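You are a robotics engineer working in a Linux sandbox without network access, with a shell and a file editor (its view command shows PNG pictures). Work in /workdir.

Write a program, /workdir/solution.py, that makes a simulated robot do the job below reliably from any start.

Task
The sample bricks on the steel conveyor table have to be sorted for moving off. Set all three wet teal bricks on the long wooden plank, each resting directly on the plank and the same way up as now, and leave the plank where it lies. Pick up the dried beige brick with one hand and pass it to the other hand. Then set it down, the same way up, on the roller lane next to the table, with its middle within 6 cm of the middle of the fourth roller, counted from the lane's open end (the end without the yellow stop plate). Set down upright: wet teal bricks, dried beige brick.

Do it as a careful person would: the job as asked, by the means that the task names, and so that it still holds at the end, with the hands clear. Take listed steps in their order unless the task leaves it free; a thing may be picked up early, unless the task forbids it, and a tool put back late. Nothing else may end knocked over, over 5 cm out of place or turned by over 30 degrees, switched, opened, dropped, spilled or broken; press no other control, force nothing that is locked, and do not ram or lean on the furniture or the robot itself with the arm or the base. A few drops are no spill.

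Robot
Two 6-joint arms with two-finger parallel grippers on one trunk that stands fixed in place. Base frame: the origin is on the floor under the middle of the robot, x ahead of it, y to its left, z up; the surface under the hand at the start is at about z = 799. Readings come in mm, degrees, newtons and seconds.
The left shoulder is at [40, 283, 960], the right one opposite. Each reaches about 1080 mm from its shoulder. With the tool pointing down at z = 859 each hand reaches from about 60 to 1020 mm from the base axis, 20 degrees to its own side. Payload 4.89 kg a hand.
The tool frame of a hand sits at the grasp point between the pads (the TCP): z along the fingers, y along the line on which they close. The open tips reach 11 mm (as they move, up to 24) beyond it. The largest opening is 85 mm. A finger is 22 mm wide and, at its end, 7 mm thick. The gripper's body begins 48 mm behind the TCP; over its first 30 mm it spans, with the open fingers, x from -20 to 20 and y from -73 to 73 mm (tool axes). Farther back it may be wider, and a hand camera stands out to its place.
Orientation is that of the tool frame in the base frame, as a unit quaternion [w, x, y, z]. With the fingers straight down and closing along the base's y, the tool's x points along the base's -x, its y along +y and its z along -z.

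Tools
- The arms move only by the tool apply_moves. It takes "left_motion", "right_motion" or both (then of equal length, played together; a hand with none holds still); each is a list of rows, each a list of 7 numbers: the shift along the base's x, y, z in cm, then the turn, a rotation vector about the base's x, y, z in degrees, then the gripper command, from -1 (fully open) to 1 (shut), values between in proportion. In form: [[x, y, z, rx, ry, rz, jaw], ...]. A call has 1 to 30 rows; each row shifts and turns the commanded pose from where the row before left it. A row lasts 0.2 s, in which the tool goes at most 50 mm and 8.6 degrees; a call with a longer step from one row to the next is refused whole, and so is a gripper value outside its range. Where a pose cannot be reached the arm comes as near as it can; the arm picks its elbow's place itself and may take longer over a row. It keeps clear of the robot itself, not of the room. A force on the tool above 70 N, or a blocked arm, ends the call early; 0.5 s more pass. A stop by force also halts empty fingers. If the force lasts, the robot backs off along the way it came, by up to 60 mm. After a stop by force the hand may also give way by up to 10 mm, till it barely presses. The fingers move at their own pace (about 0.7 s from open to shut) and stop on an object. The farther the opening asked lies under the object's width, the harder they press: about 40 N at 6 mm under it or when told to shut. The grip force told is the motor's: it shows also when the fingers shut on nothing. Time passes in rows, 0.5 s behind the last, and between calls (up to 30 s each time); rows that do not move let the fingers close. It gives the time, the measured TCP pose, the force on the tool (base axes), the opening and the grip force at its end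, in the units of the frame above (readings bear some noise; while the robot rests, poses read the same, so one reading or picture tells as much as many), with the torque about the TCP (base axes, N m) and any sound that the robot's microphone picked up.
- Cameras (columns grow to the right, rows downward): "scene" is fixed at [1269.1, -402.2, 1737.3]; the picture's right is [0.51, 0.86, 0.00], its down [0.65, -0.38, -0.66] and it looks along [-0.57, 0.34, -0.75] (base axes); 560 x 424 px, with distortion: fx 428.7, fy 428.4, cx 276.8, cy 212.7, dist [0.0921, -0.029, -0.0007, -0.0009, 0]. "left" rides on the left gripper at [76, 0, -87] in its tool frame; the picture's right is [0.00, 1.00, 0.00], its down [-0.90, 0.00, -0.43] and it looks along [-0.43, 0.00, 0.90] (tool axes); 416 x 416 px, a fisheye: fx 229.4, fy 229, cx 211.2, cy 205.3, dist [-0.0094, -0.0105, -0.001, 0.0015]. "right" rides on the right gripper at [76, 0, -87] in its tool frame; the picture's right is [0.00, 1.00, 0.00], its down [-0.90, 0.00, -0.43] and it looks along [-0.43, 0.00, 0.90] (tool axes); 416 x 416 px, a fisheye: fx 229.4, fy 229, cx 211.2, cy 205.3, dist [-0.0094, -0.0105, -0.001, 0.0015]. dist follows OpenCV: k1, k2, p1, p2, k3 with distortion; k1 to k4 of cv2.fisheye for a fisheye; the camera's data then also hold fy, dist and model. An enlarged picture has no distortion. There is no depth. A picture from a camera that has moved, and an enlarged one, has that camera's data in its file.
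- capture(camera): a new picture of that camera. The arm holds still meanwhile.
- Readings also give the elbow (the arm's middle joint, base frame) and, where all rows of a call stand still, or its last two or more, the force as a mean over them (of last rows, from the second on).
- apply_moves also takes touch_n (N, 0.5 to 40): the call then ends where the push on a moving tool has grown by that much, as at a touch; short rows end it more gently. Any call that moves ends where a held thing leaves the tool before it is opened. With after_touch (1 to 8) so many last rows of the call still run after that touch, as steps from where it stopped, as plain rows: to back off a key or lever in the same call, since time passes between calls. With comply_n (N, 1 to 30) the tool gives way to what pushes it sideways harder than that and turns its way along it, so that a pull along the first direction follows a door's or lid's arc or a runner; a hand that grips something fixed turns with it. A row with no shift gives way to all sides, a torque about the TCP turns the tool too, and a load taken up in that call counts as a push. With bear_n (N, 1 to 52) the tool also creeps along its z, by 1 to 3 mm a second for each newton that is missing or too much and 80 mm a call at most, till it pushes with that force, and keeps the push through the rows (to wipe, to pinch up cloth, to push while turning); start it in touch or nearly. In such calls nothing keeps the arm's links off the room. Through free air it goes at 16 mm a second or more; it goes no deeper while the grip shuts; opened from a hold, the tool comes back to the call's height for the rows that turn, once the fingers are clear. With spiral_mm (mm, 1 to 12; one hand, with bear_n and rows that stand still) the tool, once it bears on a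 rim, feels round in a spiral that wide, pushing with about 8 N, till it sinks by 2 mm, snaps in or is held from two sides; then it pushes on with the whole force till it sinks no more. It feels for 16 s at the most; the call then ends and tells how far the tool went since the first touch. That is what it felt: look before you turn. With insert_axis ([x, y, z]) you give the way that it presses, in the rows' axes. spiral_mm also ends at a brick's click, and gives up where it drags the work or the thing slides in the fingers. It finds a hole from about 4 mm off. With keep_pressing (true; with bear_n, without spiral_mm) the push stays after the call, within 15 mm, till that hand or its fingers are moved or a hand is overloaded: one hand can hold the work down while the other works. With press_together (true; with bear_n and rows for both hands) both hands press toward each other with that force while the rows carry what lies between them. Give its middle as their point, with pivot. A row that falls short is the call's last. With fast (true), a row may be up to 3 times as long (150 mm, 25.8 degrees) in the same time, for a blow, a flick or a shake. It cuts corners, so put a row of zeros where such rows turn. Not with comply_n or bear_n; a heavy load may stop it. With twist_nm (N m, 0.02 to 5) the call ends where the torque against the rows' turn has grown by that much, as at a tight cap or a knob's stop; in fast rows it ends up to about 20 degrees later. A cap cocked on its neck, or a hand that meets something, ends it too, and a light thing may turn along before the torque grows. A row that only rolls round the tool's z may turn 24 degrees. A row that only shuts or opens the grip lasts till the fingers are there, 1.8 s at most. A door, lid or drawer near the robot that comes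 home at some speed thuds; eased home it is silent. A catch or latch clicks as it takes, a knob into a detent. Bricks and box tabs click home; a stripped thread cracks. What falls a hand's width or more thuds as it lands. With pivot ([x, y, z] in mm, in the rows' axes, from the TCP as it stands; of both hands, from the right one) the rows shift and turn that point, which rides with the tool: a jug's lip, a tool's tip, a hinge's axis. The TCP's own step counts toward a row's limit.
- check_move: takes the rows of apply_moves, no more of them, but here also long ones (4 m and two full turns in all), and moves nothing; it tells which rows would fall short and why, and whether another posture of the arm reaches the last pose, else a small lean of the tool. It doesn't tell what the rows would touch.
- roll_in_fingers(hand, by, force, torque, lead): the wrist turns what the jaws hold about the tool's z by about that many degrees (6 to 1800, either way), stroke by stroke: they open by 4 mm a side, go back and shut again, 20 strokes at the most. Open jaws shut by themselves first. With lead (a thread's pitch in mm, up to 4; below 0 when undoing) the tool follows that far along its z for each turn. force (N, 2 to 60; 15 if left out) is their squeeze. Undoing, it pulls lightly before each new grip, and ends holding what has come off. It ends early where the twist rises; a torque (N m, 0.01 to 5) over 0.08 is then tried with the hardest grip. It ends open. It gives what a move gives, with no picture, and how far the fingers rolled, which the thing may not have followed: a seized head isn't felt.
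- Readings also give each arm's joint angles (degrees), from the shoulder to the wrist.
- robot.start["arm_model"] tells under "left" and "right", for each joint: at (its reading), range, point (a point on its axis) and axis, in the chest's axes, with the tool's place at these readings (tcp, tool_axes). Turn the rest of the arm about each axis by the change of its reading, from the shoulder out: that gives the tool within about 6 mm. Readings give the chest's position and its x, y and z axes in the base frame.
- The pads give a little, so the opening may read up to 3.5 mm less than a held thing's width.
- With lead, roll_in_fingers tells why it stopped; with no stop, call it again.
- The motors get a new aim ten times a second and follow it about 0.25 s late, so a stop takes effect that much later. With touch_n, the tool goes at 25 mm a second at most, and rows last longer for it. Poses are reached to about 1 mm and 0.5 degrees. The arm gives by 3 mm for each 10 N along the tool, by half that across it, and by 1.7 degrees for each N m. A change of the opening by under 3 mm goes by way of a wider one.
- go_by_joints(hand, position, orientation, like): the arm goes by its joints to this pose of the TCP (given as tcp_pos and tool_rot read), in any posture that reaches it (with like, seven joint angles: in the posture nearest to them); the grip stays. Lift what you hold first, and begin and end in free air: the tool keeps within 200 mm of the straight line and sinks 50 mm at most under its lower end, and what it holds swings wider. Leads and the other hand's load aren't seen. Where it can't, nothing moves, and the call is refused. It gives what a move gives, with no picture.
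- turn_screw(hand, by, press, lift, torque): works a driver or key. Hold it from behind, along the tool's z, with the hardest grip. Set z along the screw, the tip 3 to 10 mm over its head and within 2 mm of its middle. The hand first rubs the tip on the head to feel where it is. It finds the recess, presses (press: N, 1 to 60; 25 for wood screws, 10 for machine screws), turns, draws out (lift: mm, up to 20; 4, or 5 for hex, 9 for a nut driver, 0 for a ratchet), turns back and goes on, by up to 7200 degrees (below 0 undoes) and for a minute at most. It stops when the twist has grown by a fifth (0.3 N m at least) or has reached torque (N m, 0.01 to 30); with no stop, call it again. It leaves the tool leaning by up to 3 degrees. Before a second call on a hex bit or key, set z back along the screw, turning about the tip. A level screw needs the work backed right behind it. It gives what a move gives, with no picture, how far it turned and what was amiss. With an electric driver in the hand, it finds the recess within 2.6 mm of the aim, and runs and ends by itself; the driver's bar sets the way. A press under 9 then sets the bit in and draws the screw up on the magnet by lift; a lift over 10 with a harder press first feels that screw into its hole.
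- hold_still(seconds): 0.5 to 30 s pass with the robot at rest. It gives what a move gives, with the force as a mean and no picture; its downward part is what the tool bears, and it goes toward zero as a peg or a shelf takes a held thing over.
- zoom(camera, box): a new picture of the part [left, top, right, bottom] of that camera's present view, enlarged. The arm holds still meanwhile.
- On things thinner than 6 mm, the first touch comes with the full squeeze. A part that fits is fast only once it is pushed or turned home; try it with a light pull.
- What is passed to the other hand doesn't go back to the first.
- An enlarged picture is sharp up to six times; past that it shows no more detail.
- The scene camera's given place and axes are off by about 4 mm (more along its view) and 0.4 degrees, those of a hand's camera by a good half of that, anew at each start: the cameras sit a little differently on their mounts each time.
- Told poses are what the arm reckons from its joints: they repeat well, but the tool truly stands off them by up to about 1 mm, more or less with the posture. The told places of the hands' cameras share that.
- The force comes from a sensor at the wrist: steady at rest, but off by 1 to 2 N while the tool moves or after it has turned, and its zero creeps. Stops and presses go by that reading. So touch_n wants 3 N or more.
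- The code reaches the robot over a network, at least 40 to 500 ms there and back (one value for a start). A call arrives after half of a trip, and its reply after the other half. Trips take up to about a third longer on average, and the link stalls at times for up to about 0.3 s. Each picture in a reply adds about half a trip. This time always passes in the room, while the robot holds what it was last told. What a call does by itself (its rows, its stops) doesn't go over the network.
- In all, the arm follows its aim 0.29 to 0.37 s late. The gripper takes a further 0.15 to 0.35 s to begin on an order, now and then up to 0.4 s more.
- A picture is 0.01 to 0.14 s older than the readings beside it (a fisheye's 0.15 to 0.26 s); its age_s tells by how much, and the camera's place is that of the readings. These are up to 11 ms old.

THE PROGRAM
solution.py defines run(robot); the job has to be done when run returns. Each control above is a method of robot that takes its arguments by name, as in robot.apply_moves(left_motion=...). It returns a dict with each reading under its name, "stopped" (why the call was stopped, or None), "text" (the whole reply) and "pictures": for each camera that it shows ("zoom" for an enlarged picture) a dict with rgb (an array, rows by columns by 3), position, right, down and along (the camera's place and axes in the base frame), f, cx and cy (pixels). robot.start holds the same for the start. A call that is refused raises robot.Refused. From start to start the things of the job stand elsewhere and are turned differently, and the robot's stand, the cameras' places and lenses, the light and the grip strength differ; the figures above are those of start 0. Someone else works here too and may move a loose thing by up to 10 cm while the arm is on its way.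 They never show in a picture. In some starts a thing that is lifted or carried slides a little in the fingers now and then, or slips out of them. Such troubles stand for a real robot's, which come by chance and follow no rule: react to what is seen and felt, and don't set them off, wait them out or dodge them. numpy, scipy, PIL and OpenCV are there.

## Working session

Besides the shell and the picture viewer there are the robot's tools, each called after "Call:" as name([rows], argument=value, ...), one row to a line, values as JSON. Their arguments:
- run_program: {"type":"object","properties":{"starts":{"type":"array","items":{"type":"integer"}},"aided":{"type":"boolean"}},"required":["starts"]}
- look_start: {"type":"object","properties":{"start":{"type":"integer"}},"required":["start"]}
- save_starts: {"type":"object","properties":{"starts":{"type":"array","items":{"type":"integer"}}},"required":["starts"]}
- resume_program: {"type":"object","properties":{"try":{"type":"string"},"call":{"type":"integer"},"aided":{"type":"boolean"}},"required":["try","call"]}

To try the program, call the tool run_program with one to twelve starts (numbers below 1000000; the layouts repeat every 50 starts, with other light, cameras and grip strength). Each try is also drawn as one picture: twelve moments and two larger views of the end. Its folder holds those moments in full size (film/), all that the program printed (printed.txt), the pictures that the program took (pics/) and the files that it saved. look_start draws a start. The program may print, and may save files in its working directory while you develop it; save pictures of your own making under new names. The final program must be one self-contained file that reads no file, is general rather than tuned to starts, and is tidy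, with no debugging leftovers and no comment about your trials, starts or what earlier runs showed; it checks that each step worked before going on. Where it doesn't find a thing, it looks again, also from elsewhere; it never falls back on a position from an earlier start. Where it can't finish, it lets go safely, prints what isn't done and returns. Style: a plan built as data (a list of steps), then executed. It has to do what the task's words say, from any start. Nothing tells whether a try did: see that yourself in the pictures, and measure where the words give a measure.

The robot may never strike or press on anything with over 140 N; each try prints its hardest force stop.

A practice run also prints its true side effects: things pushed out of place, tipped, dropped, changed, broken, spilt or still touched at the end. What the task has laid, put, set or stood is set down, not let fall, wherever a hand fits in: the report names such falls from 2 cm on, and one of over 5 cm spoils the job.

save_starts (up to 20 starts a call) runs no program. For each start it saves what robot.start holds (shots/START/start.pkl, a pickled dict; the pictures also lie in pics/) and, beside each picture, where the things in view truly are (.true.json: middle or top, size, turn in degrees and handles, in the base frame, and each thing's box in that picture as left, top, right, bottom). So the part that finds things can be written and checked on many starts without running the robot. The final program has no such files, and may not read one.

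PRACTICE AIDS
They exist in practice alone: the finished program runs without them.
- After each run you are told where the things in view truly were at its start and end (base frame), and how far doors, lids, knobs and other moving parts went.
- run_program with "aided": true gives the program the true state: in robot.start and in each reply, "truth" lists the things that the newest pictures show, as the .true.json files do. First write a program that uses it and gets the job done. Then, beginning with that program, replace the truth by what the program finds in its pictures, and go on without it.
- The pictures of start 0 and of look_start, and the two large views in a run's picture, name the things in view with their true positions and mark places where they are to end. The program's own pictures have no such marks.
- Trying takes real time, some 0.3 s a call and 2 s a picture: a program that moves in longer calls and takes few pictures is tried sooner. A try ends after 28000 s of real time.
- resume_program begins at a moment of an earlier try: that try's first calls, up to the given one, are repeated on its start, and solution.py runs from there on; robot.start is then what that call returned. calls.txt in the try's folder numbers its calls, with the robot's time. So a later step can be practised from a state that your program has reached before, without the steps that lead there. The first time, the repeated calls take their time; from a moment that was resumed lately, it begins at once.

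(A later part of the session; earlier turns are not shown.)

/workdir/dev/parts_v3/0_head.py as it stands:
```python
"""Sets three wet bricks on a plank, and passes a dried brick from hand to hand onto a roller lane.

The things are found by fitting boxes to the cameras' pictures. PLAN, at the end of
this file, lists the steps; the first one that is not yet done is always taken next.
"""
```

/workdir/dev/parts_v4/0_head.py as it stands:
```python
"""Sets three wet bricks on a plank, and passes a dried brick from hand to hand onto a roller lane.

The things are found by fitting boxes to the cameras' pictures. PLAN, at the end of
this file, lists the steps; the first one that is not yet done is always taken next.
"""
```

```bash
cd /workdir; for s in 105 152 177; do echo == $s; grep -v 'relax\|release\|survey' runs/036_start$s/trace.txt | grep -B7 -A0 '^!! While trying to p[ru]' | cut -c1-170; done; echo; grep -A12 'close_on l .* -1[789] .*t[5-7] ' runs/036_start105/trace.txt | grep -v 'relax\|release\|survey' | cut -c1-140 | head -60
```

```text
== 105
   plan ['c475 y359 -24>108 n5 up7 s0', 'c431 y122 -12>-153 n5 up7 s0', 'c1317 y-70 -6>-301 n5 up7 s12']
32 close_on l [712 315 894 -24   0   0] F [-1 -4  0] w 75.9 g 21 | [611 358 860] y-23 t0 in [-110   -1  -34] 
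33 prop_wet l [712 316 894 -23   0   0] F [  1  -5 -14] w 75.9 g 21 | [611 358 860] y-23 t0 in [-110   -1  -34] 
38 prop_wet l [842 412 897  -1   1   0] F [-14   0  -8] w 75.9 g 20 | [731 412 860] y-1 t0 in [-110   -1  -39] 
   grip left [236.1  94.2  -1.7]  true [237.8  96.6  -1.1]
42 prop_wet l [821 409 957   0 -13   0] F [-2 -1 -1] w 0.0 g 16 | [729 411 860] y-1 t0 in [-112    2  -73] STOP stopped in row 13 (left hand): the held thing left the too
!! While trying to prop the first wet brick on the plank: stopped in row 13 (left hand): the held thing left the tool; the commanded pose is now the measured one
   plan ['c279 y412 -1>112 n5 up8 s0', 'c432 y122 -12>-155 n5 up7 s0', 'c1340 y-71 -6>-302 n5 up7 s12']
78 close_on l [839 410 895  -1   0   0] F [ 2 -4  0] w 75.9 g 21 | [729 411 860] y-1 t0 in [-110   -1  -35] 
79 prop_wet l [839 410 895  -1   0   0] F [  5  -2 -12] w 75.9 g 21 | [729 411 860] y-1 t0 in [-110   -1  -35] 
80 prop_wet l [840 412 896   0   1   0] F [-10  -3  -9] w 75.9 g 21 | [730 413 860] y0 t0 in [-110   -1  -37] 
   grip left [236.4  93.5  -1.3]  true [237.4  95.7  -0.8]
84 prop_wet l [819 414 948   0 -13   0] F [  5  -2 -18] w 75.9 g 21 | [720 414 874] y0 t7 in [-113    0  -50] 
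   grip left [233.4 120.4   6.1]  true [234.5 121.4   6.1]
!! While trying to prop the first wet brick on the plank: the brick has slid to the finger tips and needs a new grip
--
   grip left [241.5 103.1   0.8]  true [243.1 106.    1.6]
245 prop_wet l [883 147 932   0  -7   0] F [-13  -1 -14] w 75.9 g 20 | [771 147 872] y180 t6 in [-118    0  -47] 
282 close_on l [665 148 898   0 -17   0] F [ 1 -3 -1] w 75.9 g 20 | [771 147 872] y180 t6 in [ 93   0 -56] 
284 push_wet l [671 150 913  -1 -11   0] F [ -4   0 -18] w 75.9 g 21 | [775 148 879] y179 t2 in [ 95   0 -54] 
   grip left [23.  94.  10.1]  true [24.6 97.9  9.4]
287 push_wet l [714 149 923   0 -10   0] F [-15   3   0] w 75.9 g 20 | [796 148 873] y179 t6 in [ 71   0 -64] 
   grip left [ 50.9 114.2   5.7]  true [ 51.1 118.4   4.4]
!! While trying to push the second wet brick onto the plank: the brick has slid to the finger tips and needs a new grip
== 152
   grip left [237.9  97.3   4.9]  true [237.5 100.6   5.7]
151 prop_wet l [681 161 955  45 -19   0] F [ -2  -3 -22] w 76.0 g 20 | [612  91 888] y45 t14 in [-115    0  -32] 
   grip left [239.4  98.3   4.3]  true [238.8 101.1   4.7]
156 prop_wet l [755 147 954  31 -18   0] F [ -4  -1 -21] w 76.0 g 20 | [670  96 886] y31 t13 in [-115    0  -34] 
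   grip left [238.8 100.7   4.5]  true [238.3 104.1   5.1]
160 prop_wet l [792  83 957  11 -19   0] F [ -2   2 -21] w 76.0 g 20 | [695  64 886] y11 t13 in [-116    0  -35] 
   grip left [239.4 109.1   6.8]  true [239.  107.4   6.1]
!! While trying to prop the second wet brick on the plank: the brick has slid to the finger tips and needs a new grip
== 177
   plan ['c926 y47 31>-163 n5 up46 s0', 'c472 y255 -0>38 n5 up8 s0', 'c2628 y-133 12>-297 n14 up96 s0']
31 close_on l [700 104 895  31   0   0] F [-1 -2  0] w 76.0 g 27 | [606  47 860] y31 t0 in [-110    0  -35] 
   grip left [237.1  93.6  -0.1]  true [236.6  95.2   0.2]
36 prop_wet l [674  90 951  31 -13   0] F [ -1  -2 -23] w 76.0 g 26 | [594  41 877] y32 t8 in [-108   -1  -50] 
   grip left [230.4 118.1   4.9]  true [229.9 118.9   5.4]
!! While trying to prop the first wet brick on the plank: the brick has slid to the finger tips and needs a new grip

179 close_on l [664 415 899   0 -18   0] F [ 0 -3  3] w 75.9 g 21 | [771 414 872] y0 t5 in [ 94   0 -58] 
181 push_wet l [671 417 914  -1 -11   0] F [ -6  -1 -17] w 75.9 g 20 | [775 414 879] y-1 t2 in [ 96  -1 -54] 
   grip left [22.8 96.2  9.2]  true [24.4 98.4  8.8]
184 push_wet l [715 414 919  -1  -9   0] F [ -9   1 -11] w 75.9 g 21 | [817 413 882] y-1 t0 in [ 95   0 -53] 
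   grip left [23.  95.7  9.2]  true [25.  97.2  9.3]
188 push_wet l [754 416 920  -1 -10   0] F [-12   0  -9] w 75.9 g 21 | [856 414 882] y-1 t0 in [ 94  -1 -54] 
   grip left [23.  97.1  9.5]  true [25.3 98.   9.6]
190 push_wet l [795 414 920   0  -9   0] F [-11   0  -6] w 75.9 g 21 | [897 413 882] y0 t0 in [ 94   0 -54] 
   grip left [23.4 97.5  9.2]  true [25.1 98.4  9.3]
193 push_wet l [835 414 920  -1  -9   0] F [-13   1  -8] w 75.9 g 21 | [936 411 882] y-1 t0 in [ 94  -1 -54] 
--
282 close_on l [665 148 898   0 -17   0] F [ 1 -3 -1] w 75.9 g 20 | [771 147 872] y180 t6 in [ 93   0 -56] 
284 push_wet l [671 150 913  -1 -11   0] F [ -4   0 -18] w 75.9 g 21 | [775 148 879] y179 t2 in [ 95   0 -54] 
   grip left [23.  94.  10.1]  true [24.6 97.9  9.4]
287 push_wet l [714 149 923   0 -10   0] F [-15   3   0] w 75.9 g 20 | [796 148 873] y179 t6 in [ 71   0 -64] 
   grip left [ 50.9 114.2   5.7]  true [ 51.1 118.4   4.4]
!! While trying to push the second wet brick onto the plank: the brick has slid to the finger tips and needs a new grip
322 close_on l [689 149 900  -1 -19   0] F [ 0 -3  1] w 75.9 g 22 | [796 148 873] y179 t6 in [ 93   1 -59] 
325 push_wet l [698 151 916  -1 -11   0] F [ -9  -1 -14] w 75.9 g 21 | [801 148 880] y179 t1 in [ 95  -1 -55] 
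   grip left [22.5 96.7  9.3]  true [24.1 97.7  9.8]
328 push_wet l [732 149 920  -1  -9   0] F [-15   0  -6] w 75.9 g 20 | [835 147 882] y179 t0 in [ 95  -1 -54] 
   grip left [22.4 96.7  9.2]  true [24.5 98.3  9.3]
330 push_wet l [767 149 921  -1 -10   0] F [-14   1  -6] w 75.9 g 21 | [869 147 882] y179 t0 in [ 94   0 -55] 
   grip left [22.5 96.   9.6]  true [24.9 98.6  9.5]
333 push_wet l [801 148 921  -1  -9   0] F [-13  -1  -4] w 75.9 g 20 | [902 146 882] y179 t0 in [ 93   0 -55] 
   grip left [23.6 97.2  9.3]  true [25.9 98.9  9.4]
336 push_wet l [835 148 921   0  -9   0] F [-14   1  -5] w 75.9 g 21 | [935 147 882] y179 t0 in [ 92   0 -55] 
--
439 close_on l [661   2 899  -1 -17   0] F [-1 -4  1] w 75.9 g 21 | [767   1 872] y0 t5 in [ 93   1 -57] 
442 push_wet l [668   4 912  -1 -11   0] F [ -9   0 -17] w 75.9 g 20 | [771   2 878] y-1 t2 in [ 95   0 -53] 
   grip left [25.7 93.5 10.3]  true [25.  97.9  9. ]
445 push_wet l [715   2 918  -1 -10   0] F [-12   3  -8] w 75.9 g 21 | [817   0 881] y-1 t1 in [ 94  -1 -55] 
   grip left [23.3 96.2  9.6]  true [25.4 99.2  9.3]
448 push_wet l [752   2 920  -1 -10   0] F [-13   1 -10] w 75.9 g 20 | [854   0 882] y-1 t0 in [ 94   0 -54] 
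   grip left [23.3 95.3  9.8]  true [25.4 98.   9.6]
450 push_wet l [795   1 920  -1 -10   0] F [-12   1  -3] w 75.9 g 20 | [895  -1 882] y-1 t0 in [ 93   0 -54] 
   grip left [24.2 95.1  9.9]  true [26.6 98.   9.8]
453 push_wet l [834   0 920  -1 -10   0] F [-14   0  -3] w 75.9 g 20 | [933  -2 882] y-1 t0 in [ 91  -1 -54] 
```

View /workdir/runs/036_start209/film.png

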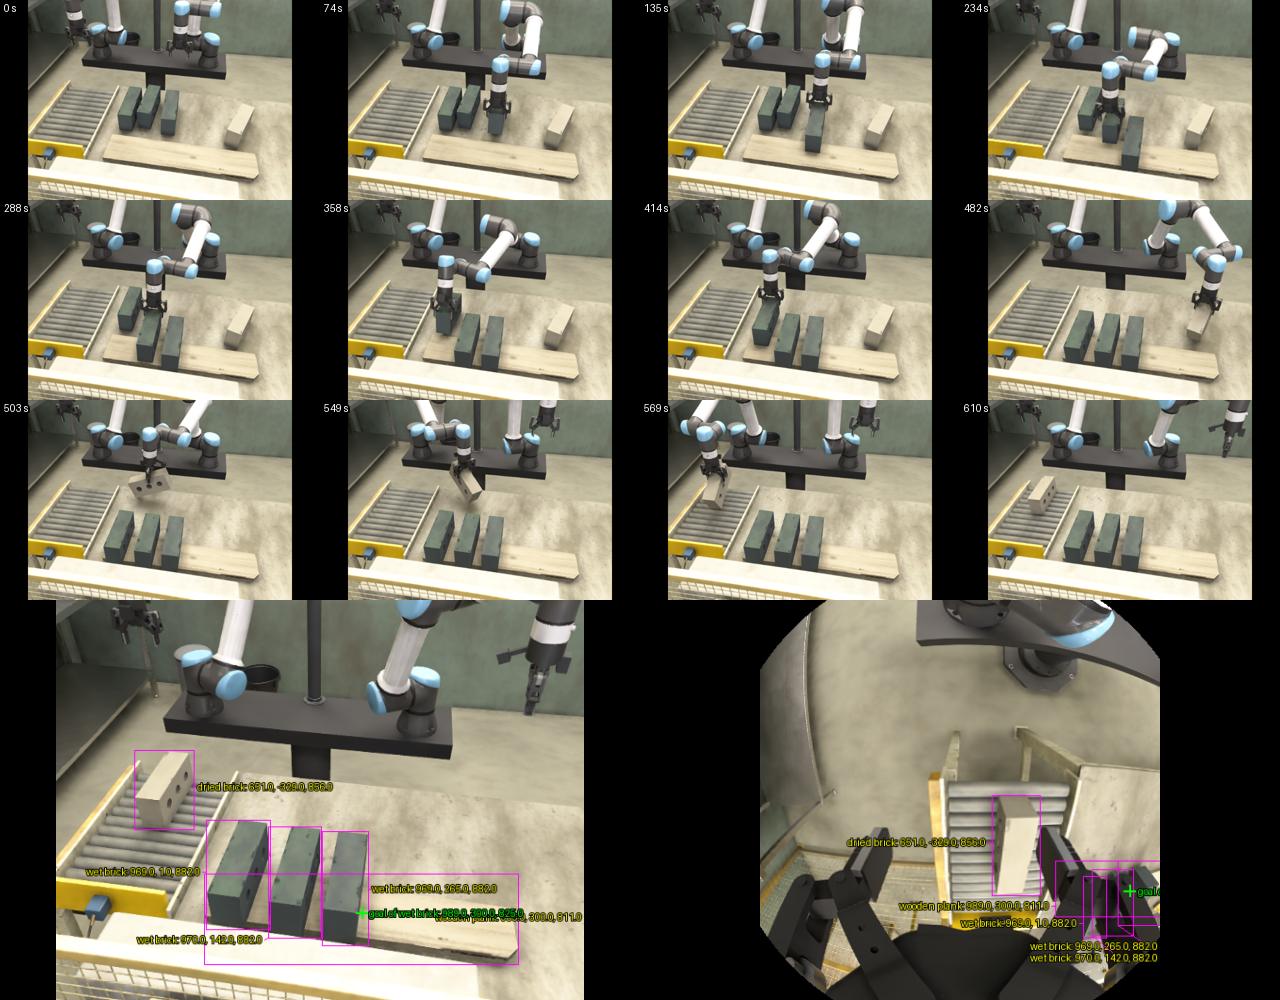

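```bash
cd /workdir; wc -l parts/*; cat dev/build.sh; cat parts/0_head.py parts/1_geometry.py
```

```text
    6 parts/0_head.py
  291 parts/1_geometry.py
  207 parts/2_planner.py
  103 parts/3_arms.py
  131 parts/4_eyes.py
  253 parts/4a_vision.py
  370 parts/5_steps.py
   72 parts/9_dev.py
 1433 total
cd /workdir/parts
python3 - $1 <<'P'
import sys
names = '1_geometry 2_planner 3_arms 4a_vision 4_eyes 5_steps'.split() + (['9_dev'] if sys.argv[1] == 'dev' else [])
read = lambda n: open(n + '.py').read().strip('\n')
open('../solution.py', 'w').write(read('0_head') + '\n' + '\n\n\n'.join(map(read, names)) + '\n')
P
python3 -B -c "import sys; sys.path.insert(0,'..'); import solution"
"""Sets three wet bricks on a plank, and passes a dried brick from hand to hand onto a roller lane.

The bricks and the plank are found by fitting boxes to the cameras' pictures, the lane by its rollers.
The plans at the end of this file list the steps. Whenever the hands are empty the scene is looked over
anew, and the first step that it does not show as done is taken next.
"""
import itertools
import math
from collections import Counter, namedtuple
from contextlib import suppress

import cv2
import numpy as np
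from scipy.sparse import coo_matrix
from scipy.sparse.csgraph import dijkstra
from scipy.spatial.transform import Rotation

# Lengths are in mm, angles in degrees, forces in N; all in the base frame.
TABLE = 800.0
WET = np.array([254.0, 76.0, 120.0])
DRY = np.array([239.0, 71.0, 113.0])
WEB = 41.6  # from the dried brick's top down to a finger that bears in its middle hole
PRY = 2.4  # the degrees by which that web leans between the fingers for each mm that they open farther
PLANK = np.array([160.0, 740.0, 22.0])
LANE = np.array([540.0, 360.0, 30.0])
ROLLERS, ROLLER_RADIUS, ROLLER_PITCH, ROLLER_LENGTH = 12, 20.0, 44.0, 330.0
RAIL_TOP = TABLE + LANE[2]
CLEAR_HEIGHT = TABLE + 220
SIDE = {"left": 1, "right": -1}
SHOULDERS = {hand: np.array([60.0, 420.0 * side, 960.0]) for hand, side in SIDE.items()}
SPARE_REACH = 16.0
OPEN, SHUT = -1.0, 1.0
WIDEST, FINGER_PLAY = 85.0, 16.0
FINGERS_DOWN = Rotation.from_euler("y", 180, degrees=True)


class Trouble(Exception):
    """A step did not work out."""


# ---------------------------------------------------------------- geometry
# A pose is [x, y, z, yaw, pitch, roll]. A hand with all angles at zero points
# down with its camera toward the robot. A footprint is [x, y, yaw, length, width].

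def turn(pose):
    return Rotation.from_euler("ZYX", np.asarray(pose, float)[..., 3:6], degrees=True)


def wrap(angle, half=180):
    return (angle + half) % (2 * half) - half


def unit(angle):
    return np.stack([np.cos(np.radians(angle)), np.sin(np.radians(angle))], -1)


def columns(*parts):
    return np.stack(np.broadcast_arrays(*parts), -1).astype(float)


def lifted(pose, by):
    return np.asarray(pose, float) + [0, 0, by, 0, 0, 0]


def backed(pose, by):
    return pose + np.r_[turn(pose).apply([0, 0, by]), 0, 0, 0]


def strip(rear, yaw, start, end, width):
    """The footprint that runs from start to end along yaw, counted from the point rear."""
    middle = rear + unit(yaw) * np.asarray((start + end) / 2)[..., None]
    return columns(middle[..., 0], middle[..., 1], yaw, end - start, width)


def gap(a, b):
    """The clear distance between footprints; below zero where they overlap."""
    apart = a[..., :2] - b[..., :2]
    cos, sin = np.moveaxis(np.abs(unit(a[..., 2] - b[..., 2])), -1, 0)
    gaps = []
    for own, other in ((a, b), (b, a)):
        for i, (p, q) in enumerate(((cos, sin), (sin, cos))):
            extent = own[..., 3 + i] + other[..., 3] * p + other[..., 4] * q
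            gaps.append(np.abs((apart * unit(own[..., 2] + 90 * i)).sum(-1)) - extent / 2)
    return np.max(np.broadcast_arrays(*gaps), 0)


def spare_reach(hand, pose):
    """How far the arm is from full stretch at a pose; below zero if it cannot take it."""
    pose = np.asarray(pose, float)
    fingers = (turn(pose) * FINGERS_DOWN).apply([0, 0, 1])
    wrist = pose[..., :3] - 242 * fingers - SHOULDERS[hand]
    radius = np.maximum(np.hypot(wrist[..., 0], wrist[..., 1]), 135)
    pan = np.arctan2(wrist[..., 1], wrist[..., 0]) + SIDE[hand] * np.arcsin(134 / radius)
    normal = columns(-np.sin(pan), np.cos(pan), 0)
    link = np.cross(fingers, normal)
    sine = np.linalg.norm(link, axis=-1)
    wrist = wrist - 100 * link / sine[..., None]
    stretch = np.linalg.norm(wrist - normal * (wrist * normal).sum(-1)[..., None], axis=-1)
    twist_ok = (np.abs(pose[..., 3] - np.degrees(pan)) < 160) & (np.abs(pose[..., 3]) < 172)
    wrist_ok = (sine > 0.35) & (SHOULDERS[hand][2] + wrist[..., 2] > TABLE + 90)
    return np.where(twist_ok & wrist_ok & (stretch > 250), 817 - stretch, -1000.0)


def drawn_in(hand, pose):
    """The pose, moved toward the shoulder for as far as the arm needs to take it with ease."""
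    inward = np.r_[SHOULDERS[hand][:2] - pose[:2], 0, 0, 0, 0]
    nearer = pose + np.arange(0, 150, 5)[:, None] * inward / np.linalg.norm(inward)
    return nearer[np.argmax(spare_reach(hand, nearer) > SPARE_REACH)]


class Box(namedtuple("Box", "size x y z yaw tilt roll", defaults=(0.0, 0.0))):
    """A box: its size, the place of its middle, its heading, and how far its front end and left side are raised."""

    @classmethod
    def standing(cls, size, xy, yaw, base=TABLE):
        return cls(size, *xy, base + size[2] / 2, yaw)

    @property
    def xy(self):
        return np.array([self.x, self.y])

    @property
    def middle(self):
        return np.array([self.x, self.y, self.z])

    @property
    def axes(self):
        """The box's own axes, as rows."""
        (c, s), (ct, st), (cr, sr) = unit([self.yaw, self.tilt, self.roll])
        leaning = np.array([[ct, 0, st], [-st * sr, cr, ct * sr], [-st * cr, -sr, ct * cr]])
        return leaning @ np.array([[c, s, 0], [-s, c, 0], [0, 0, 1]])

    @property
    def bottom(self):
        return self.z - np.abs(self.axes[:, 2]) @ self.size / 2

    @property
    def top(self):
        return 2 * self.z - self.bottom

    @property
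    def rear(self):
        """Where the middle of the rear bottom edge is."""
        return self.middle - (self.size * [0.5, 0, 0.5]) @ self.axes

    @property
    def footprint(self):
        return np.array([self.x, self.y, self.yaw, np.abs(unit(self.tilt)) @ self.size[[0, 2]], self.size[1]])

    @property
    def corners(self):
        return self.middle + np.array(list(itertools.product((-0.5, 0.5), repeat=3))) * self.size @ self.axes

    def facing(self, yaw):
        """The same box, described by that one of its two headings that is nearer to yaw."""
        sign = 1 if abs(wrap(self.yaw - yaw)) < 90 else -1
        return self._replace(yaw=yaw + wrap(self.yaw - yaw, 90), tilt=sign * self.tilt, roll=sign * self.roll)

    def meets(self, other):
        """Whether two bricks would take up the same room."""
        return min(self.size[2], other.size[2]) > PLANK[2] and gap(self.footprint, other.footprint) < -10

    def hides(self, eye, points):
        """Which points lie behind this box, seen from eye."""
        start, rays = (eye - self.middle) @ self.axes.T, (points - eye) @ self.axes.T + 1e-9
        a, b = (-self.size / 2 - start) / rays, (self.size / 2 - start) / rays
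        enter, leave = np.minimum(a, b).max(-1), np.maximum(a, b).min(-1)
        return (enter < leave) & (enter < 0.99) & (leave > 0)


def lip_distance(plank, xy):
    """How far a point lies before the plank's near edge."""
    return (plank.xy - xy) @ unit(plank.yaw) - PLANK[0] / 2


def leaning(brick, plank):
    """A brick at the same place that stands on the table with one end and leans on the plank's near edge."""
    heading, brick = brick.yaw, brick.facing(plank.yaw)._replace(tilt=0.0)
    for _ in range(6):
        run = lip_distance(plank, brick.rear[:2]) / max(unit(brick.yaw) @ unit(plank.yaw), 0.3)
        brick = brick._replace(tilt=np.degrees(np.arctan2(PLANK[2], max(run, 40))))
    return brick._replace(z=brick.z + TABLE - brick.bottom).facing(heading)


def postures(brick, plank, play=20):
    """The ways in which a brick can rest at about its place: on the table, leaning on the plank, or on the plank."""
    if plank is None:
        return [brick]
    apart, before = gap(brick.footprint, plank.footprint), lip_distance(plank, brick.xy)
    ways = ((brick, apart > -play), (leaning(brick, plank), apart < play and before > -play),
            (brick._replace(z=brick.z + PLANK[2]), apart < 0 and before < play))
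    return [way for way, possible in ways if possible]


class Grip(namedtuple("Grip", "along height lean")):
    """A hold from above: the TCP's place from the rear bottom edge, and the fingers' lean toward the front."""

    slack = 0.0
    doubt = 0.006  # by how much better the pictures have to fit for each mm that the hold is seen to have changed

    @classmethod
    def of(cls, brick, pose):
        """The hold that a hand at this pose has on a brick."""
        along, _, height = brick.axes @ (pose[:3] - brick.rear)
        return cls(along, height, -pose[4] - brick.tilt)

    def pose(self, rear, yaw, tilt, base=TABLE):
        """The hand's pose while the brick's front is raised by tilt about its rear bottom edge."""
        cos, sin = np.moveaxis(unit(tilt), -1, 0)
        xy = rear + unit(yaw) * np.asarray(self.along * cos - self.height * sin)[..., None]
        z = base + self.along * sin + self.height * cos
        return columns(xy[..., 0], xy[..., 1], z, yaw, -tilt - self.lean, 0)

    def on(self, brick):
        """The hand's pose on a brick."""
        return self.pose(brick.rear[:2], brick.yaw, brick.tilt, brick.rear[2])

    def held(self, size, pose):
        """The brick that a hand at this pose holds."""
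        brick = Box(size, 0, 0, 0, pose[3], -pose[4] - self.lean)
        return Box(size, *(pose[:3] - self.on(brick)[:3]), brick.yaw, brick.tilt)

    def width(self, size):
        return size[1]

    def depth(self, size):
        return size[2] - self.height

    def felt(self, pose, opening):
        return self

    def slips(self, brick, slid):
        """What the hold may have become if the brick has slid down that far, and turned between the pads."""
        return [self + np.r_[slid * brick.axes[[0, 2], 2] + [along, 0], lean]
                for along, lean in itertools.product((-4, 0, 4), (-7, -3.5, 0, 3.5, 7))]


class Drag(Grip):
    """A hold from above on a brick whose rear edge stays on the table."""

    doubt = 0.002

    def felt(self, pose, opening):
        """The hand's height tells the brick's tilt, and so how the fingers lean against it."""
        rise = math.asin(min((pose[2] - TABLE) / math.hypot(self.along, self.height), 1))
        return self._replace(lean=-pose[4] - math.degrees(rise - math.atan2(self.height, self.along)))

    def slips(self, brick, slid):
        return [self + np.array([along, slid, 0]) for along in range(-12, 19, 5)]


class Push(Grip):
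    """A hold from above on the rear end of a brick whose front part lies on the plank."""

    doubt = 0.002

    def slips(self, brick, slid):
        """The fingers may run ahead on the brick, while its rear end sinks."""
        return [self + np.array([along, slid, -slid * share]) for along in range(-6, 43, 6) for share in (0.2, 0.4)]


class Hook(namedtuple("Hook", "across yaw roll")):
    """A hold from the side, with one finger in a brick's middle hole and the other one on its top:
    how far the TCP is to the left of the brick's middle, and how the hand is turned against the brick."""

    lean, doubt = 0.0, Grip.doubt

    @classmethod
    def of(cls, brick, pose):
        return cls(brick.axes[1] @ (pose[:3] - brick.middle), pose[3] - brick.yaw, pose[5] - brick.roll)

    @property
    def slack(self):
        """How far the brick hangs out of square with the fingers."""
        return wrap(self.roll, 45)

    def on(self, brick):
        place = brick.middle + np.array([0, self.across, (brick.size[2] - WEB) / 2]) @ brick.axes
        return np.r_[place, brick.yaw + self.yaw, -brick.tilt, brick.roll + self.roll]

    def held(self, size, pose):
        angles = pose[3] - self.yaw, -pose[4], pose[5] - self.roll
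        return Box(size, *(pose[:3] - self.on(Box(size, 0, 0, 0, *angles))[:3]), *angles)

    def width(self, size):
        return WEB

    def depth(self, size):
        return size[1] / 2 - abs(self.across)

    def felt(self, pose, opening):
        """A brick that hangs out of square pries the fingers apart, so their opening tells by how much."""
        return self._replace(roll=np.sign(self.roll) * (90 + PRY * max(opening - WEB, 0)))

    def slips(self, brick, slid):
        return [self + np.array([slid * np.sign(self.across), yaw, 0]) for yaw in (-3, 0, 3)]
```

```bash
cd /workdir; cat parts/2_planner.py parts/3_arms.py
```

```text
# ---------------------------------------------------------------- routes
# The fingers cannot bear a wet brick's whole weight, so they only ever lift one end of it. The hand drags
# the brick by its front, straight on or round its rear bottom edge, and props the front on the plank's edge.
# Then it takes the rear end, lifts that level with the plank and pushes the brick on.

GRIP_DEPTH = 25.0
FRONT = Drag(along=WET[0] - 18, height=WET[2] - GRIP_DEPTH, lean=0.0)
REAR = Push(along=22.0, height=WET[2] - GRIP_DEPTH + 2, lean=12.0)
SLANTS = (0, 6, 12, 24)  # a brick too far off for upright fingers is gripped at a slant
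RAISED = 14.0  # a brick's tilt while its front is over, or close to, the plank or the lane
LIP_CLEARANCE = 9.0
PROPPED, OVERHANG = 226.0, 66.0  # how far a brick's rear lies before the plank's edge: when propped, and at the end
LEAST_PITCH, EASY_PITCH = 116.0, 134.0
GIVEN_UP = 1e4
Haul = namedtuple("Haul", "cost brick grip legs place end")


class Routes:
    """The cheapest ways for a brick's rear edge over a lattice of places and headings."""

    CELL = 12.0
    STEPS = np.array(sorted(
        (v for v in itertools.product(range(-4, 5), repeat=2) if math.gcd(*v) == 1),
        key=lambda v: math.atan2(v[1], v[0])))

    def __init__(self, brick, obstacles, area):
        self.start, self.obstacles = np.r_[brick.rear[:2], brick.yaw], obstacles
        axes = np.array([unit(brick.yaw), unit(brick.yaw + 90)]) * self.CELL
        corners = np.array(list(itertools.product(*np.transpose(area)))) - self.start[:2]
        cells = corners @ np.linalg.inv(axes)
        low = np.floor(np.minimum(cells.min(0), 0)).astype(int)
        high = np.ceil(np.maximum(cells.max(0), 0)).astype(int)
        turns = np.degrees(np.arctan2(self.STEPS[:, 1], self.STEPS[:, 0]))
        i, j, k = np.meshgrid(*map(np.arange, low, high + 1), np.arange(len(turns)), indexing="ij")
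        xy = self.start[:2] + columns(i, j) @ axes
        self.nodes = columns(xy[..., 0], xy[..., 1], brick.yaw + turns[k]).reshape(-1, 3)
        room = np.full(len(self.nodes), -1.0)
        start = np.ravel_multi_index((*-low, np.argmin(np.abs(turns))), i.shape)
        inside = np.all((self.nodes[:, :2] >= area[0]) & (self.nodes[:, :2] <= area[1]), 1)
        inside &= np.abs(self.nodes[:, 2]) < 150
        room[inside] = self.room(self.nodes[inside])
        room[start] = max(room[start], 0)
        toll = np.full(len(self.nodes), np.inf)
        toll[room >= 0] = self.toll(self.nodes[room >= 0], room[room >= 0])

        index = np.arange(i.size).reshape(i.shape)
        edges = []
        for n, (di, dj) in enumerate(self.STEPS):
            here = index[max(0, -di):i.shape[0] - max(0, di), max(0, -dj):i.shape[1] - max(0, dj), n].ravel()
            there = here + (di * i.shape[1] + dj) * i.shape[2]
            edges.append((here, there, self.CELL * math.hypot(di, dj)))
            if n:
                edges.append((index[..., n - 1].ravel(), index[..., n].ravel(), 4 * (turns[n] - turns[n - 1])))
        a, b, cost = map(np.concatenate, zip(*((a, b, (toll[a] + toll[b]) / 2 * d) for a, b, d in edges)))
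        free = np.isfinite(cost)
        graph = coo_matrix((cost[free], (a[free], b[free])), shape=(i.size, i.size)).tocsr()
        self.cost, self.before = dijkstra(graph, False, start, True)

    def toll(self, nodes, room):
        """The cost of a mm of way: higher close to other things, with the front raised, and at the end of reach."""
        reach = spare_reach("left", FRONT.pose(nodes[:, :2], nodes[:, 2], 0))
        return 1 + 2 * np.clip(1 - room / 25, 0, 1) + 1.5 * self.must_raise(nodes) + np.clip(2 - reach / 15, 0, 12)

    def must_raise(self, nodes):
        shape = strip(nodes[:, :2], nodes[:, 2], 0, WET[0], WET[1])
        return np.any([gap(shape, other.footprint) < 12 for other in self.obstacles if other.top <= RAIL_TOP], 0)

    def room(self, nodes):
        """The clearance to spare. Near the start a brick may stay as close to a thing as it stood."""
        away = np.linalg.norm((nodes - self.start) * [1, 1, 3], axis=-1)
        slope = np.tan(np.radians(RAISED))
        room = np.full(away.shape, 99.0)
        for other in self.obstacles:
            height = other.top - TABLE
            span = -min(height, WET[2]) * slope, min((height + LIP_CLEARANCE) / slope, WET[0])
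            at_start = gap(strip(self.start[:2], self.start[2], *span, WET[1]), other.footprint)
            margin = np.minimum(20 if height > 60 else 8, at_start - 2 + 0.04 * away)
            shape = strip(nodes[..., :2], nodes[..., 2], *span, WET[1])
            room = np.minimum(room, gap(shape, other.footprint) - margin)
        return room

    def to(self, node):
        """The corners of the way to a node."""
        way = []
        while node >= 0:
            way.insert(0, self.nodes[node])
            node = self.before[node]
        turning = [a[2] != b[2] for a, b in zip(way, way[1:])]
        corners = [way[n] for n in range(1, len(turning)) if turning[n] != turning[n - 1]]
        return np.array([way[0], *corners, way[-1]])


def fine(route):
    """A route with points every few mm."""
    points = [route[0]]
    for a, b in zip(route, route[1:]):
        points.extend(np.linspace(a, b, 2 + int(np.abs((b - a) / [6, 6, 1.5]).max()))[1:])
    return np.array(points)


def cut_into_legs(way, raised, first_tilt, last_tilt):
    """Legs of points [x, y, yaw, tilt]. The tilt changes on the spot; with the front raised, the legs are short."""
    tilts = np.where(raised[:-1] | raised[1:], max(RAISED, first_tilt + 6), 0)
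    legs, before = [], first_tilt
    for run in np.split(np.arange(len(tilts)), np.flatnonzero(np.diff(tilts)) + 1):
        tilt = tilts[run[0]]
        legs.append(columns(*way[run[0]], np.linspace(before, tilt, 5)))
        legs += np.array_split(columns(*way[run + 1].T, tilt), math.ceil(len(run) / 20) if tilt else 1)
        before = tilt
    return legs + [columns(*way[-1], np.linspace(before, last_tilt, 5))]


def place_on(plank, xy):
    """How far along the plank a point lies."""
    return (xy - plank.xy) @ unit(plank.yaw + 90)


def pushed_on(plank, rear, yaw):
    """The brick as it stands on the plank after a straight push."""
    way = (lip_distance(plank, rear) - OVERHANG) / (unit(yaw) @ unit(plank.yaw))
    return Box.standing(WET, rear + unit(yaw) * (way + WET[0] / 2), yaw, plank.top)


def room_to_push(plank, rear, yaw, blocks):
    """The clearance of the lane along which a brick is pushed onto the plank."""
    lane = strip(rear, yaw, -30, lip_distance(plank, rear) + PLANK[0] + 30, WET[1])
    return np.min([gap(lane, other.footprint) for other in blocks], 0)


def fingers_fit(brick, grip, blocks):
    fingers = strip(brick.rear[:2], brick.yaw, grip.along - 15, grip.along + 15, 102)
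    return all(gap(fingers, other.footprint) > 0 for other in blocks if other.top > RAIL_TOP)


def hauls(brick, plank, loaded, blocks, area):
    """The cheapest haul of a brick, front first, to each free place at the plank's edge."""
    blocks = blocks + loaded
    if not fingers_fit(brick, FRONT, blocks):
        return []
    routes = Routes(brick, blocks + [plank], area)
    nodes = np.flatnonzero(np.isfinite(routes.cost) & (np.abs(routes.nodes[:, 2] - plank.yaw) < 7.5))
    rear = routes.nodes[nodes, :2]
    short, place = lip_distance(plank, rear), place_on(plank, rear)
    room = room_to_push(plank, rear, plank.yaw, blocks)
    pitch = np.abs(place[:, None] - [place_on(plank, other.xy) for other in loaded]).min(1, initial=EASY_PITCH)
    cost = routes.cost[nodes] + short * (1 + 2 * np.clip(1 - (room - 20) / 25, 0, 1))
    cost += 4 * np.abs(routes.nodes[nodes, 2] - plank.yaw) + 6 * (EASY_PITCH - pitch)
    usable = (short > 160) & (np.abs(place) < PLANK[1] / 2 - WET[1] / 2 - 30) & (room > 18) & (pitch >= LEAST_PITCH)
    usable &= routes.room(columns(rear[:, 0], rear[:, 1], plank.yaw)) >= 0
    found, tried = [], set()
    for n in sorted(np.flatnonzero(usable), key=cost.__getitem__):
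        if place[n] // 15 in tried:
            continue
        tried.add(place[n] // 15)
        left = min(short[n], PROPPED)
        last = rear[n] + unit(plank.yaw) * (short[n] - left)
        way = fine(np.vstack([routes.to(nodes[n]), [*rear[n], plank.yaw], [*last, plank.yaw]]))
        legs = cut_into_legs(way, routes.must_raise(way), brick.tilt, np.degrees(np.arctan2(PLANK[2], left)))
        points, end = np.vstack(legs), pushed_on(plank, last, plank.yaw)
        for slant in SLANTS:
            grip = FRONT._replace(height=FRONT.height + slant / 6, lean=slant)
            poses = grip.pose(points[:, :2], points[:, 2], points[:, 3])
            free = [backed(pose, 55) for pose in (poses[0], poses[-1], REAR.on(end))]
            if spare_reach("left", np.vstack([poses, free])).min() > SPARE_REACH:
                found.append(Haul(cost[n] + 20 * slant, brick, grip, legs, place[n], end))
                break
    return found


def plan_hauls(waiting, loaded, plank, blocks, area):
    """Hauls, in their order, that bring as many of the waiting bricks onto the plank as can be."""

    def choices(n, standing, others):
        headings = [wrap(waiting[n].yaw + half) for half in (0, 180)]
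        bricks = [waiting[n].facing(yaw) for yaw in headings if abs(yaw) < 140]
        return [haul for brick in bricks if brick.tilt >= 0 for haul in
                hauls(brick, plank, standing, blocks + [waiting[m] for m in others], area)]

    def outlook(rest, taken):
        """What the rest would cost if no other brick stood in their way."""
        if not rest:
            return 0
        costs = [haul.cost + outlook(rest[1:], taken + [haul.place]) for haul in unhindered[rest[0]]
                 if all(abs(haul.place - place) >= LEAST_PITCH + 6 for place in taken)]
        return min(costs, default=GIVEN_UP * len(rest))

    def search(rest, standing):
        taken = [place_on(plank, brick.xy) for brick in standing]
        options = []
        for n in rest:
            others = [m for m in rest if m != n]
            options += [(haul.cost + outlook(others, taken + [haul.place]), haul, others)
                        for haul in choices(n, standing, others)]
        best, tried = (GIVEN_UP * len(rest), []), []
        for bound, haul, others in sorted(options, key=lambda option: option[0]):
            if bound > 0.85 * best[0] and best[1] or len(tried) == 4:
                break
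            if not any(others == o and abs(haul.place - place) < 70 for o, place in tried):
                tried.append((others, haul.place))
                cost, plan = search(others, standing + [haul.end])
                best = min(best, (haul.cost + cost, [haul] + plan), key=lambda result: result[0])
        return best

    unhindered = [choices(n, loaded, []) for n in range(len(waiting))] if len(waiting) > 1 else None
    return search(list(range(len(waiting))), loaded)[1]


# ---------------------------------------------------------------- arms

class Arms:
    """Moves the hands through poses and keeps their newest readings."""

    GIVE = np.array([0.15, 0.15, 0.3])

    def __init__(self, robot):
        self.robot = robot
        self.readings = dict(robot.start)
        self.jaw = dict.fromkeys(SIDE, OPEN)

    def pose(self, hand):
        w, x, y, z = self.readings[f"{hand}_tool_rot"]
        angles = (Rotation.from_quat([x, y, z, w]) * FINGERS_DOWN.inv()).as_euler("ZYX", degrees=True)
        return np.r_[self.readings[f"{hand}_tcp_pos"], angles]

    def force(self, hand):
        return np.array(self.readings[f"{hand}_wrist_force"])

    def load(self, hand):
        return -self.force(hand)[2]

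    def sag(self, hand, load):
        """How far a hand will sink when its load comes to so much."""
        return (load - self.load(hand)) * self.GIVE[2]

    def width(self, hand):
        return self.readings[f"{hand}_grip_width"]

    def squeeze(self, hand):
        return self.readings[f"{hand}_grasp_force"]

    def holds(self, hand):
        return self.jaw[hand] == SHUT and self.width(hand) > WEB - 6

    def send(self, rows, **options):
        motions = {f"{hand}_motion": np.c_[steps, np.full(len(steps), self.jaw[hand])].tolist()
                   for hand, steps in rows.items()}
        self.readings.update(self.robot.apply_moves(**motions, **options))
        return self.readings["stopped"]

    def move(self, paths, speed=40.0, **options):
        """Takes hands through their poses at so many mm a row, starting and stopping softly."""
        paths = {hand: np.vstack([self.pose(hand), path]) for hand, path in paths.items()}
        steps = [np.diff(path, axis=0) for path in paths.values()]
        lengths = np.max([np.maximum(np.linalg.norm(s[:, :3], axis=1), 5.5 * np.linalg.norm(s[:, 3:], axis=1))
                          for s in steps], 0)
        marks = np.r_[0, np.cumsum(lengths + 1e-6)]
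        calls = math.ceil(marks[-1] / speed / 27)
        count = math.ceil(marks[-1] / speed / calls) + 2
        pace = np.minimum(3, np.minimum(np.arange(count) + 1, count - np.arange(count)))
        for call in range(calls):
            progress = (call + np.r_[0, np.cumsum(pace)] / pace.sum()) * marks[-1] / calls
            rows = {}
            for hand, path in paths.items():
                poses = columns(*(np.interp(progress, marks, column) for column in path.T))
                turns = turn(poses[1:]) * turn(poses[:-1]).inv()
                rows[hand] = np.c_[np.diff(poses[:, :3], axis=0) / 10, turns.as_rotvec(degrees=True)]
            stopped = self.send(rows, **options)
            if stopped:
                self.readings.update(self.robot.hold_still(seconds=0.5))
                raise Trouble(stopped)
        if any(math.dist(self.pose(hand)[:3], path[-1, :3]) > 25 for hand, path in paths.items()):
            raise Trouble("the arm falls short")

    def set_jaw(self, hand, value):
        self.jaw[hand] = value
        self.send({hand: np.zeros((2, 6))})

    def open_around(self, hand, width):
        self.set_jaw(hand, max(OPEN, SHUT - 2 * (width + FINGER_PLAY) / WIDEST))

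    def relax(self, hand, rounds=5):
        """Gives way to the force on a hand until what it holds rests on something else."""
        for _ in range(rounds):
            force = self.force(hand)
            if np.all(np.abs(force) < [6, 6, 4]):
                break
            with suppress(Trouble):
                self.move({hand: [self.pose(hand) + np.r_[force * self.GIVE, 0, 0, 0]]}, speed=3)

    def release(self, hand):
        """Loosens the fingers and draws them off along their own line; a little higher, as an unloaded arm sinks."""
        if self.jaw[hand] == SHUT:
            self.open_around(hand, self.width(hand))
        pose = self.pose(hand)
        for goal in (lifted(backed(pose, 42), 4), lifted(backed(pose, 52), 20)):
            for _ in range(3):
                with suppress(Trouble):
                    self.move({hand: [goal]}, speed=12)
                    break
        self.jaw[hand] = OPEN

    def travel(self, goals):
        """Takes empty hands to their goals, above everything on the table."""
        paths = {}
        for hand, goal in goals.items():
            above = [lifted(end, max(0, CLEAR_HEIGHT - end[2])) for end in (self.pose(hand), goal)]
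            paths[hand] = [drawn_in(hand, pose) for pose in (*above, np.asarray(goal, float))]
        self.move(paths)
```

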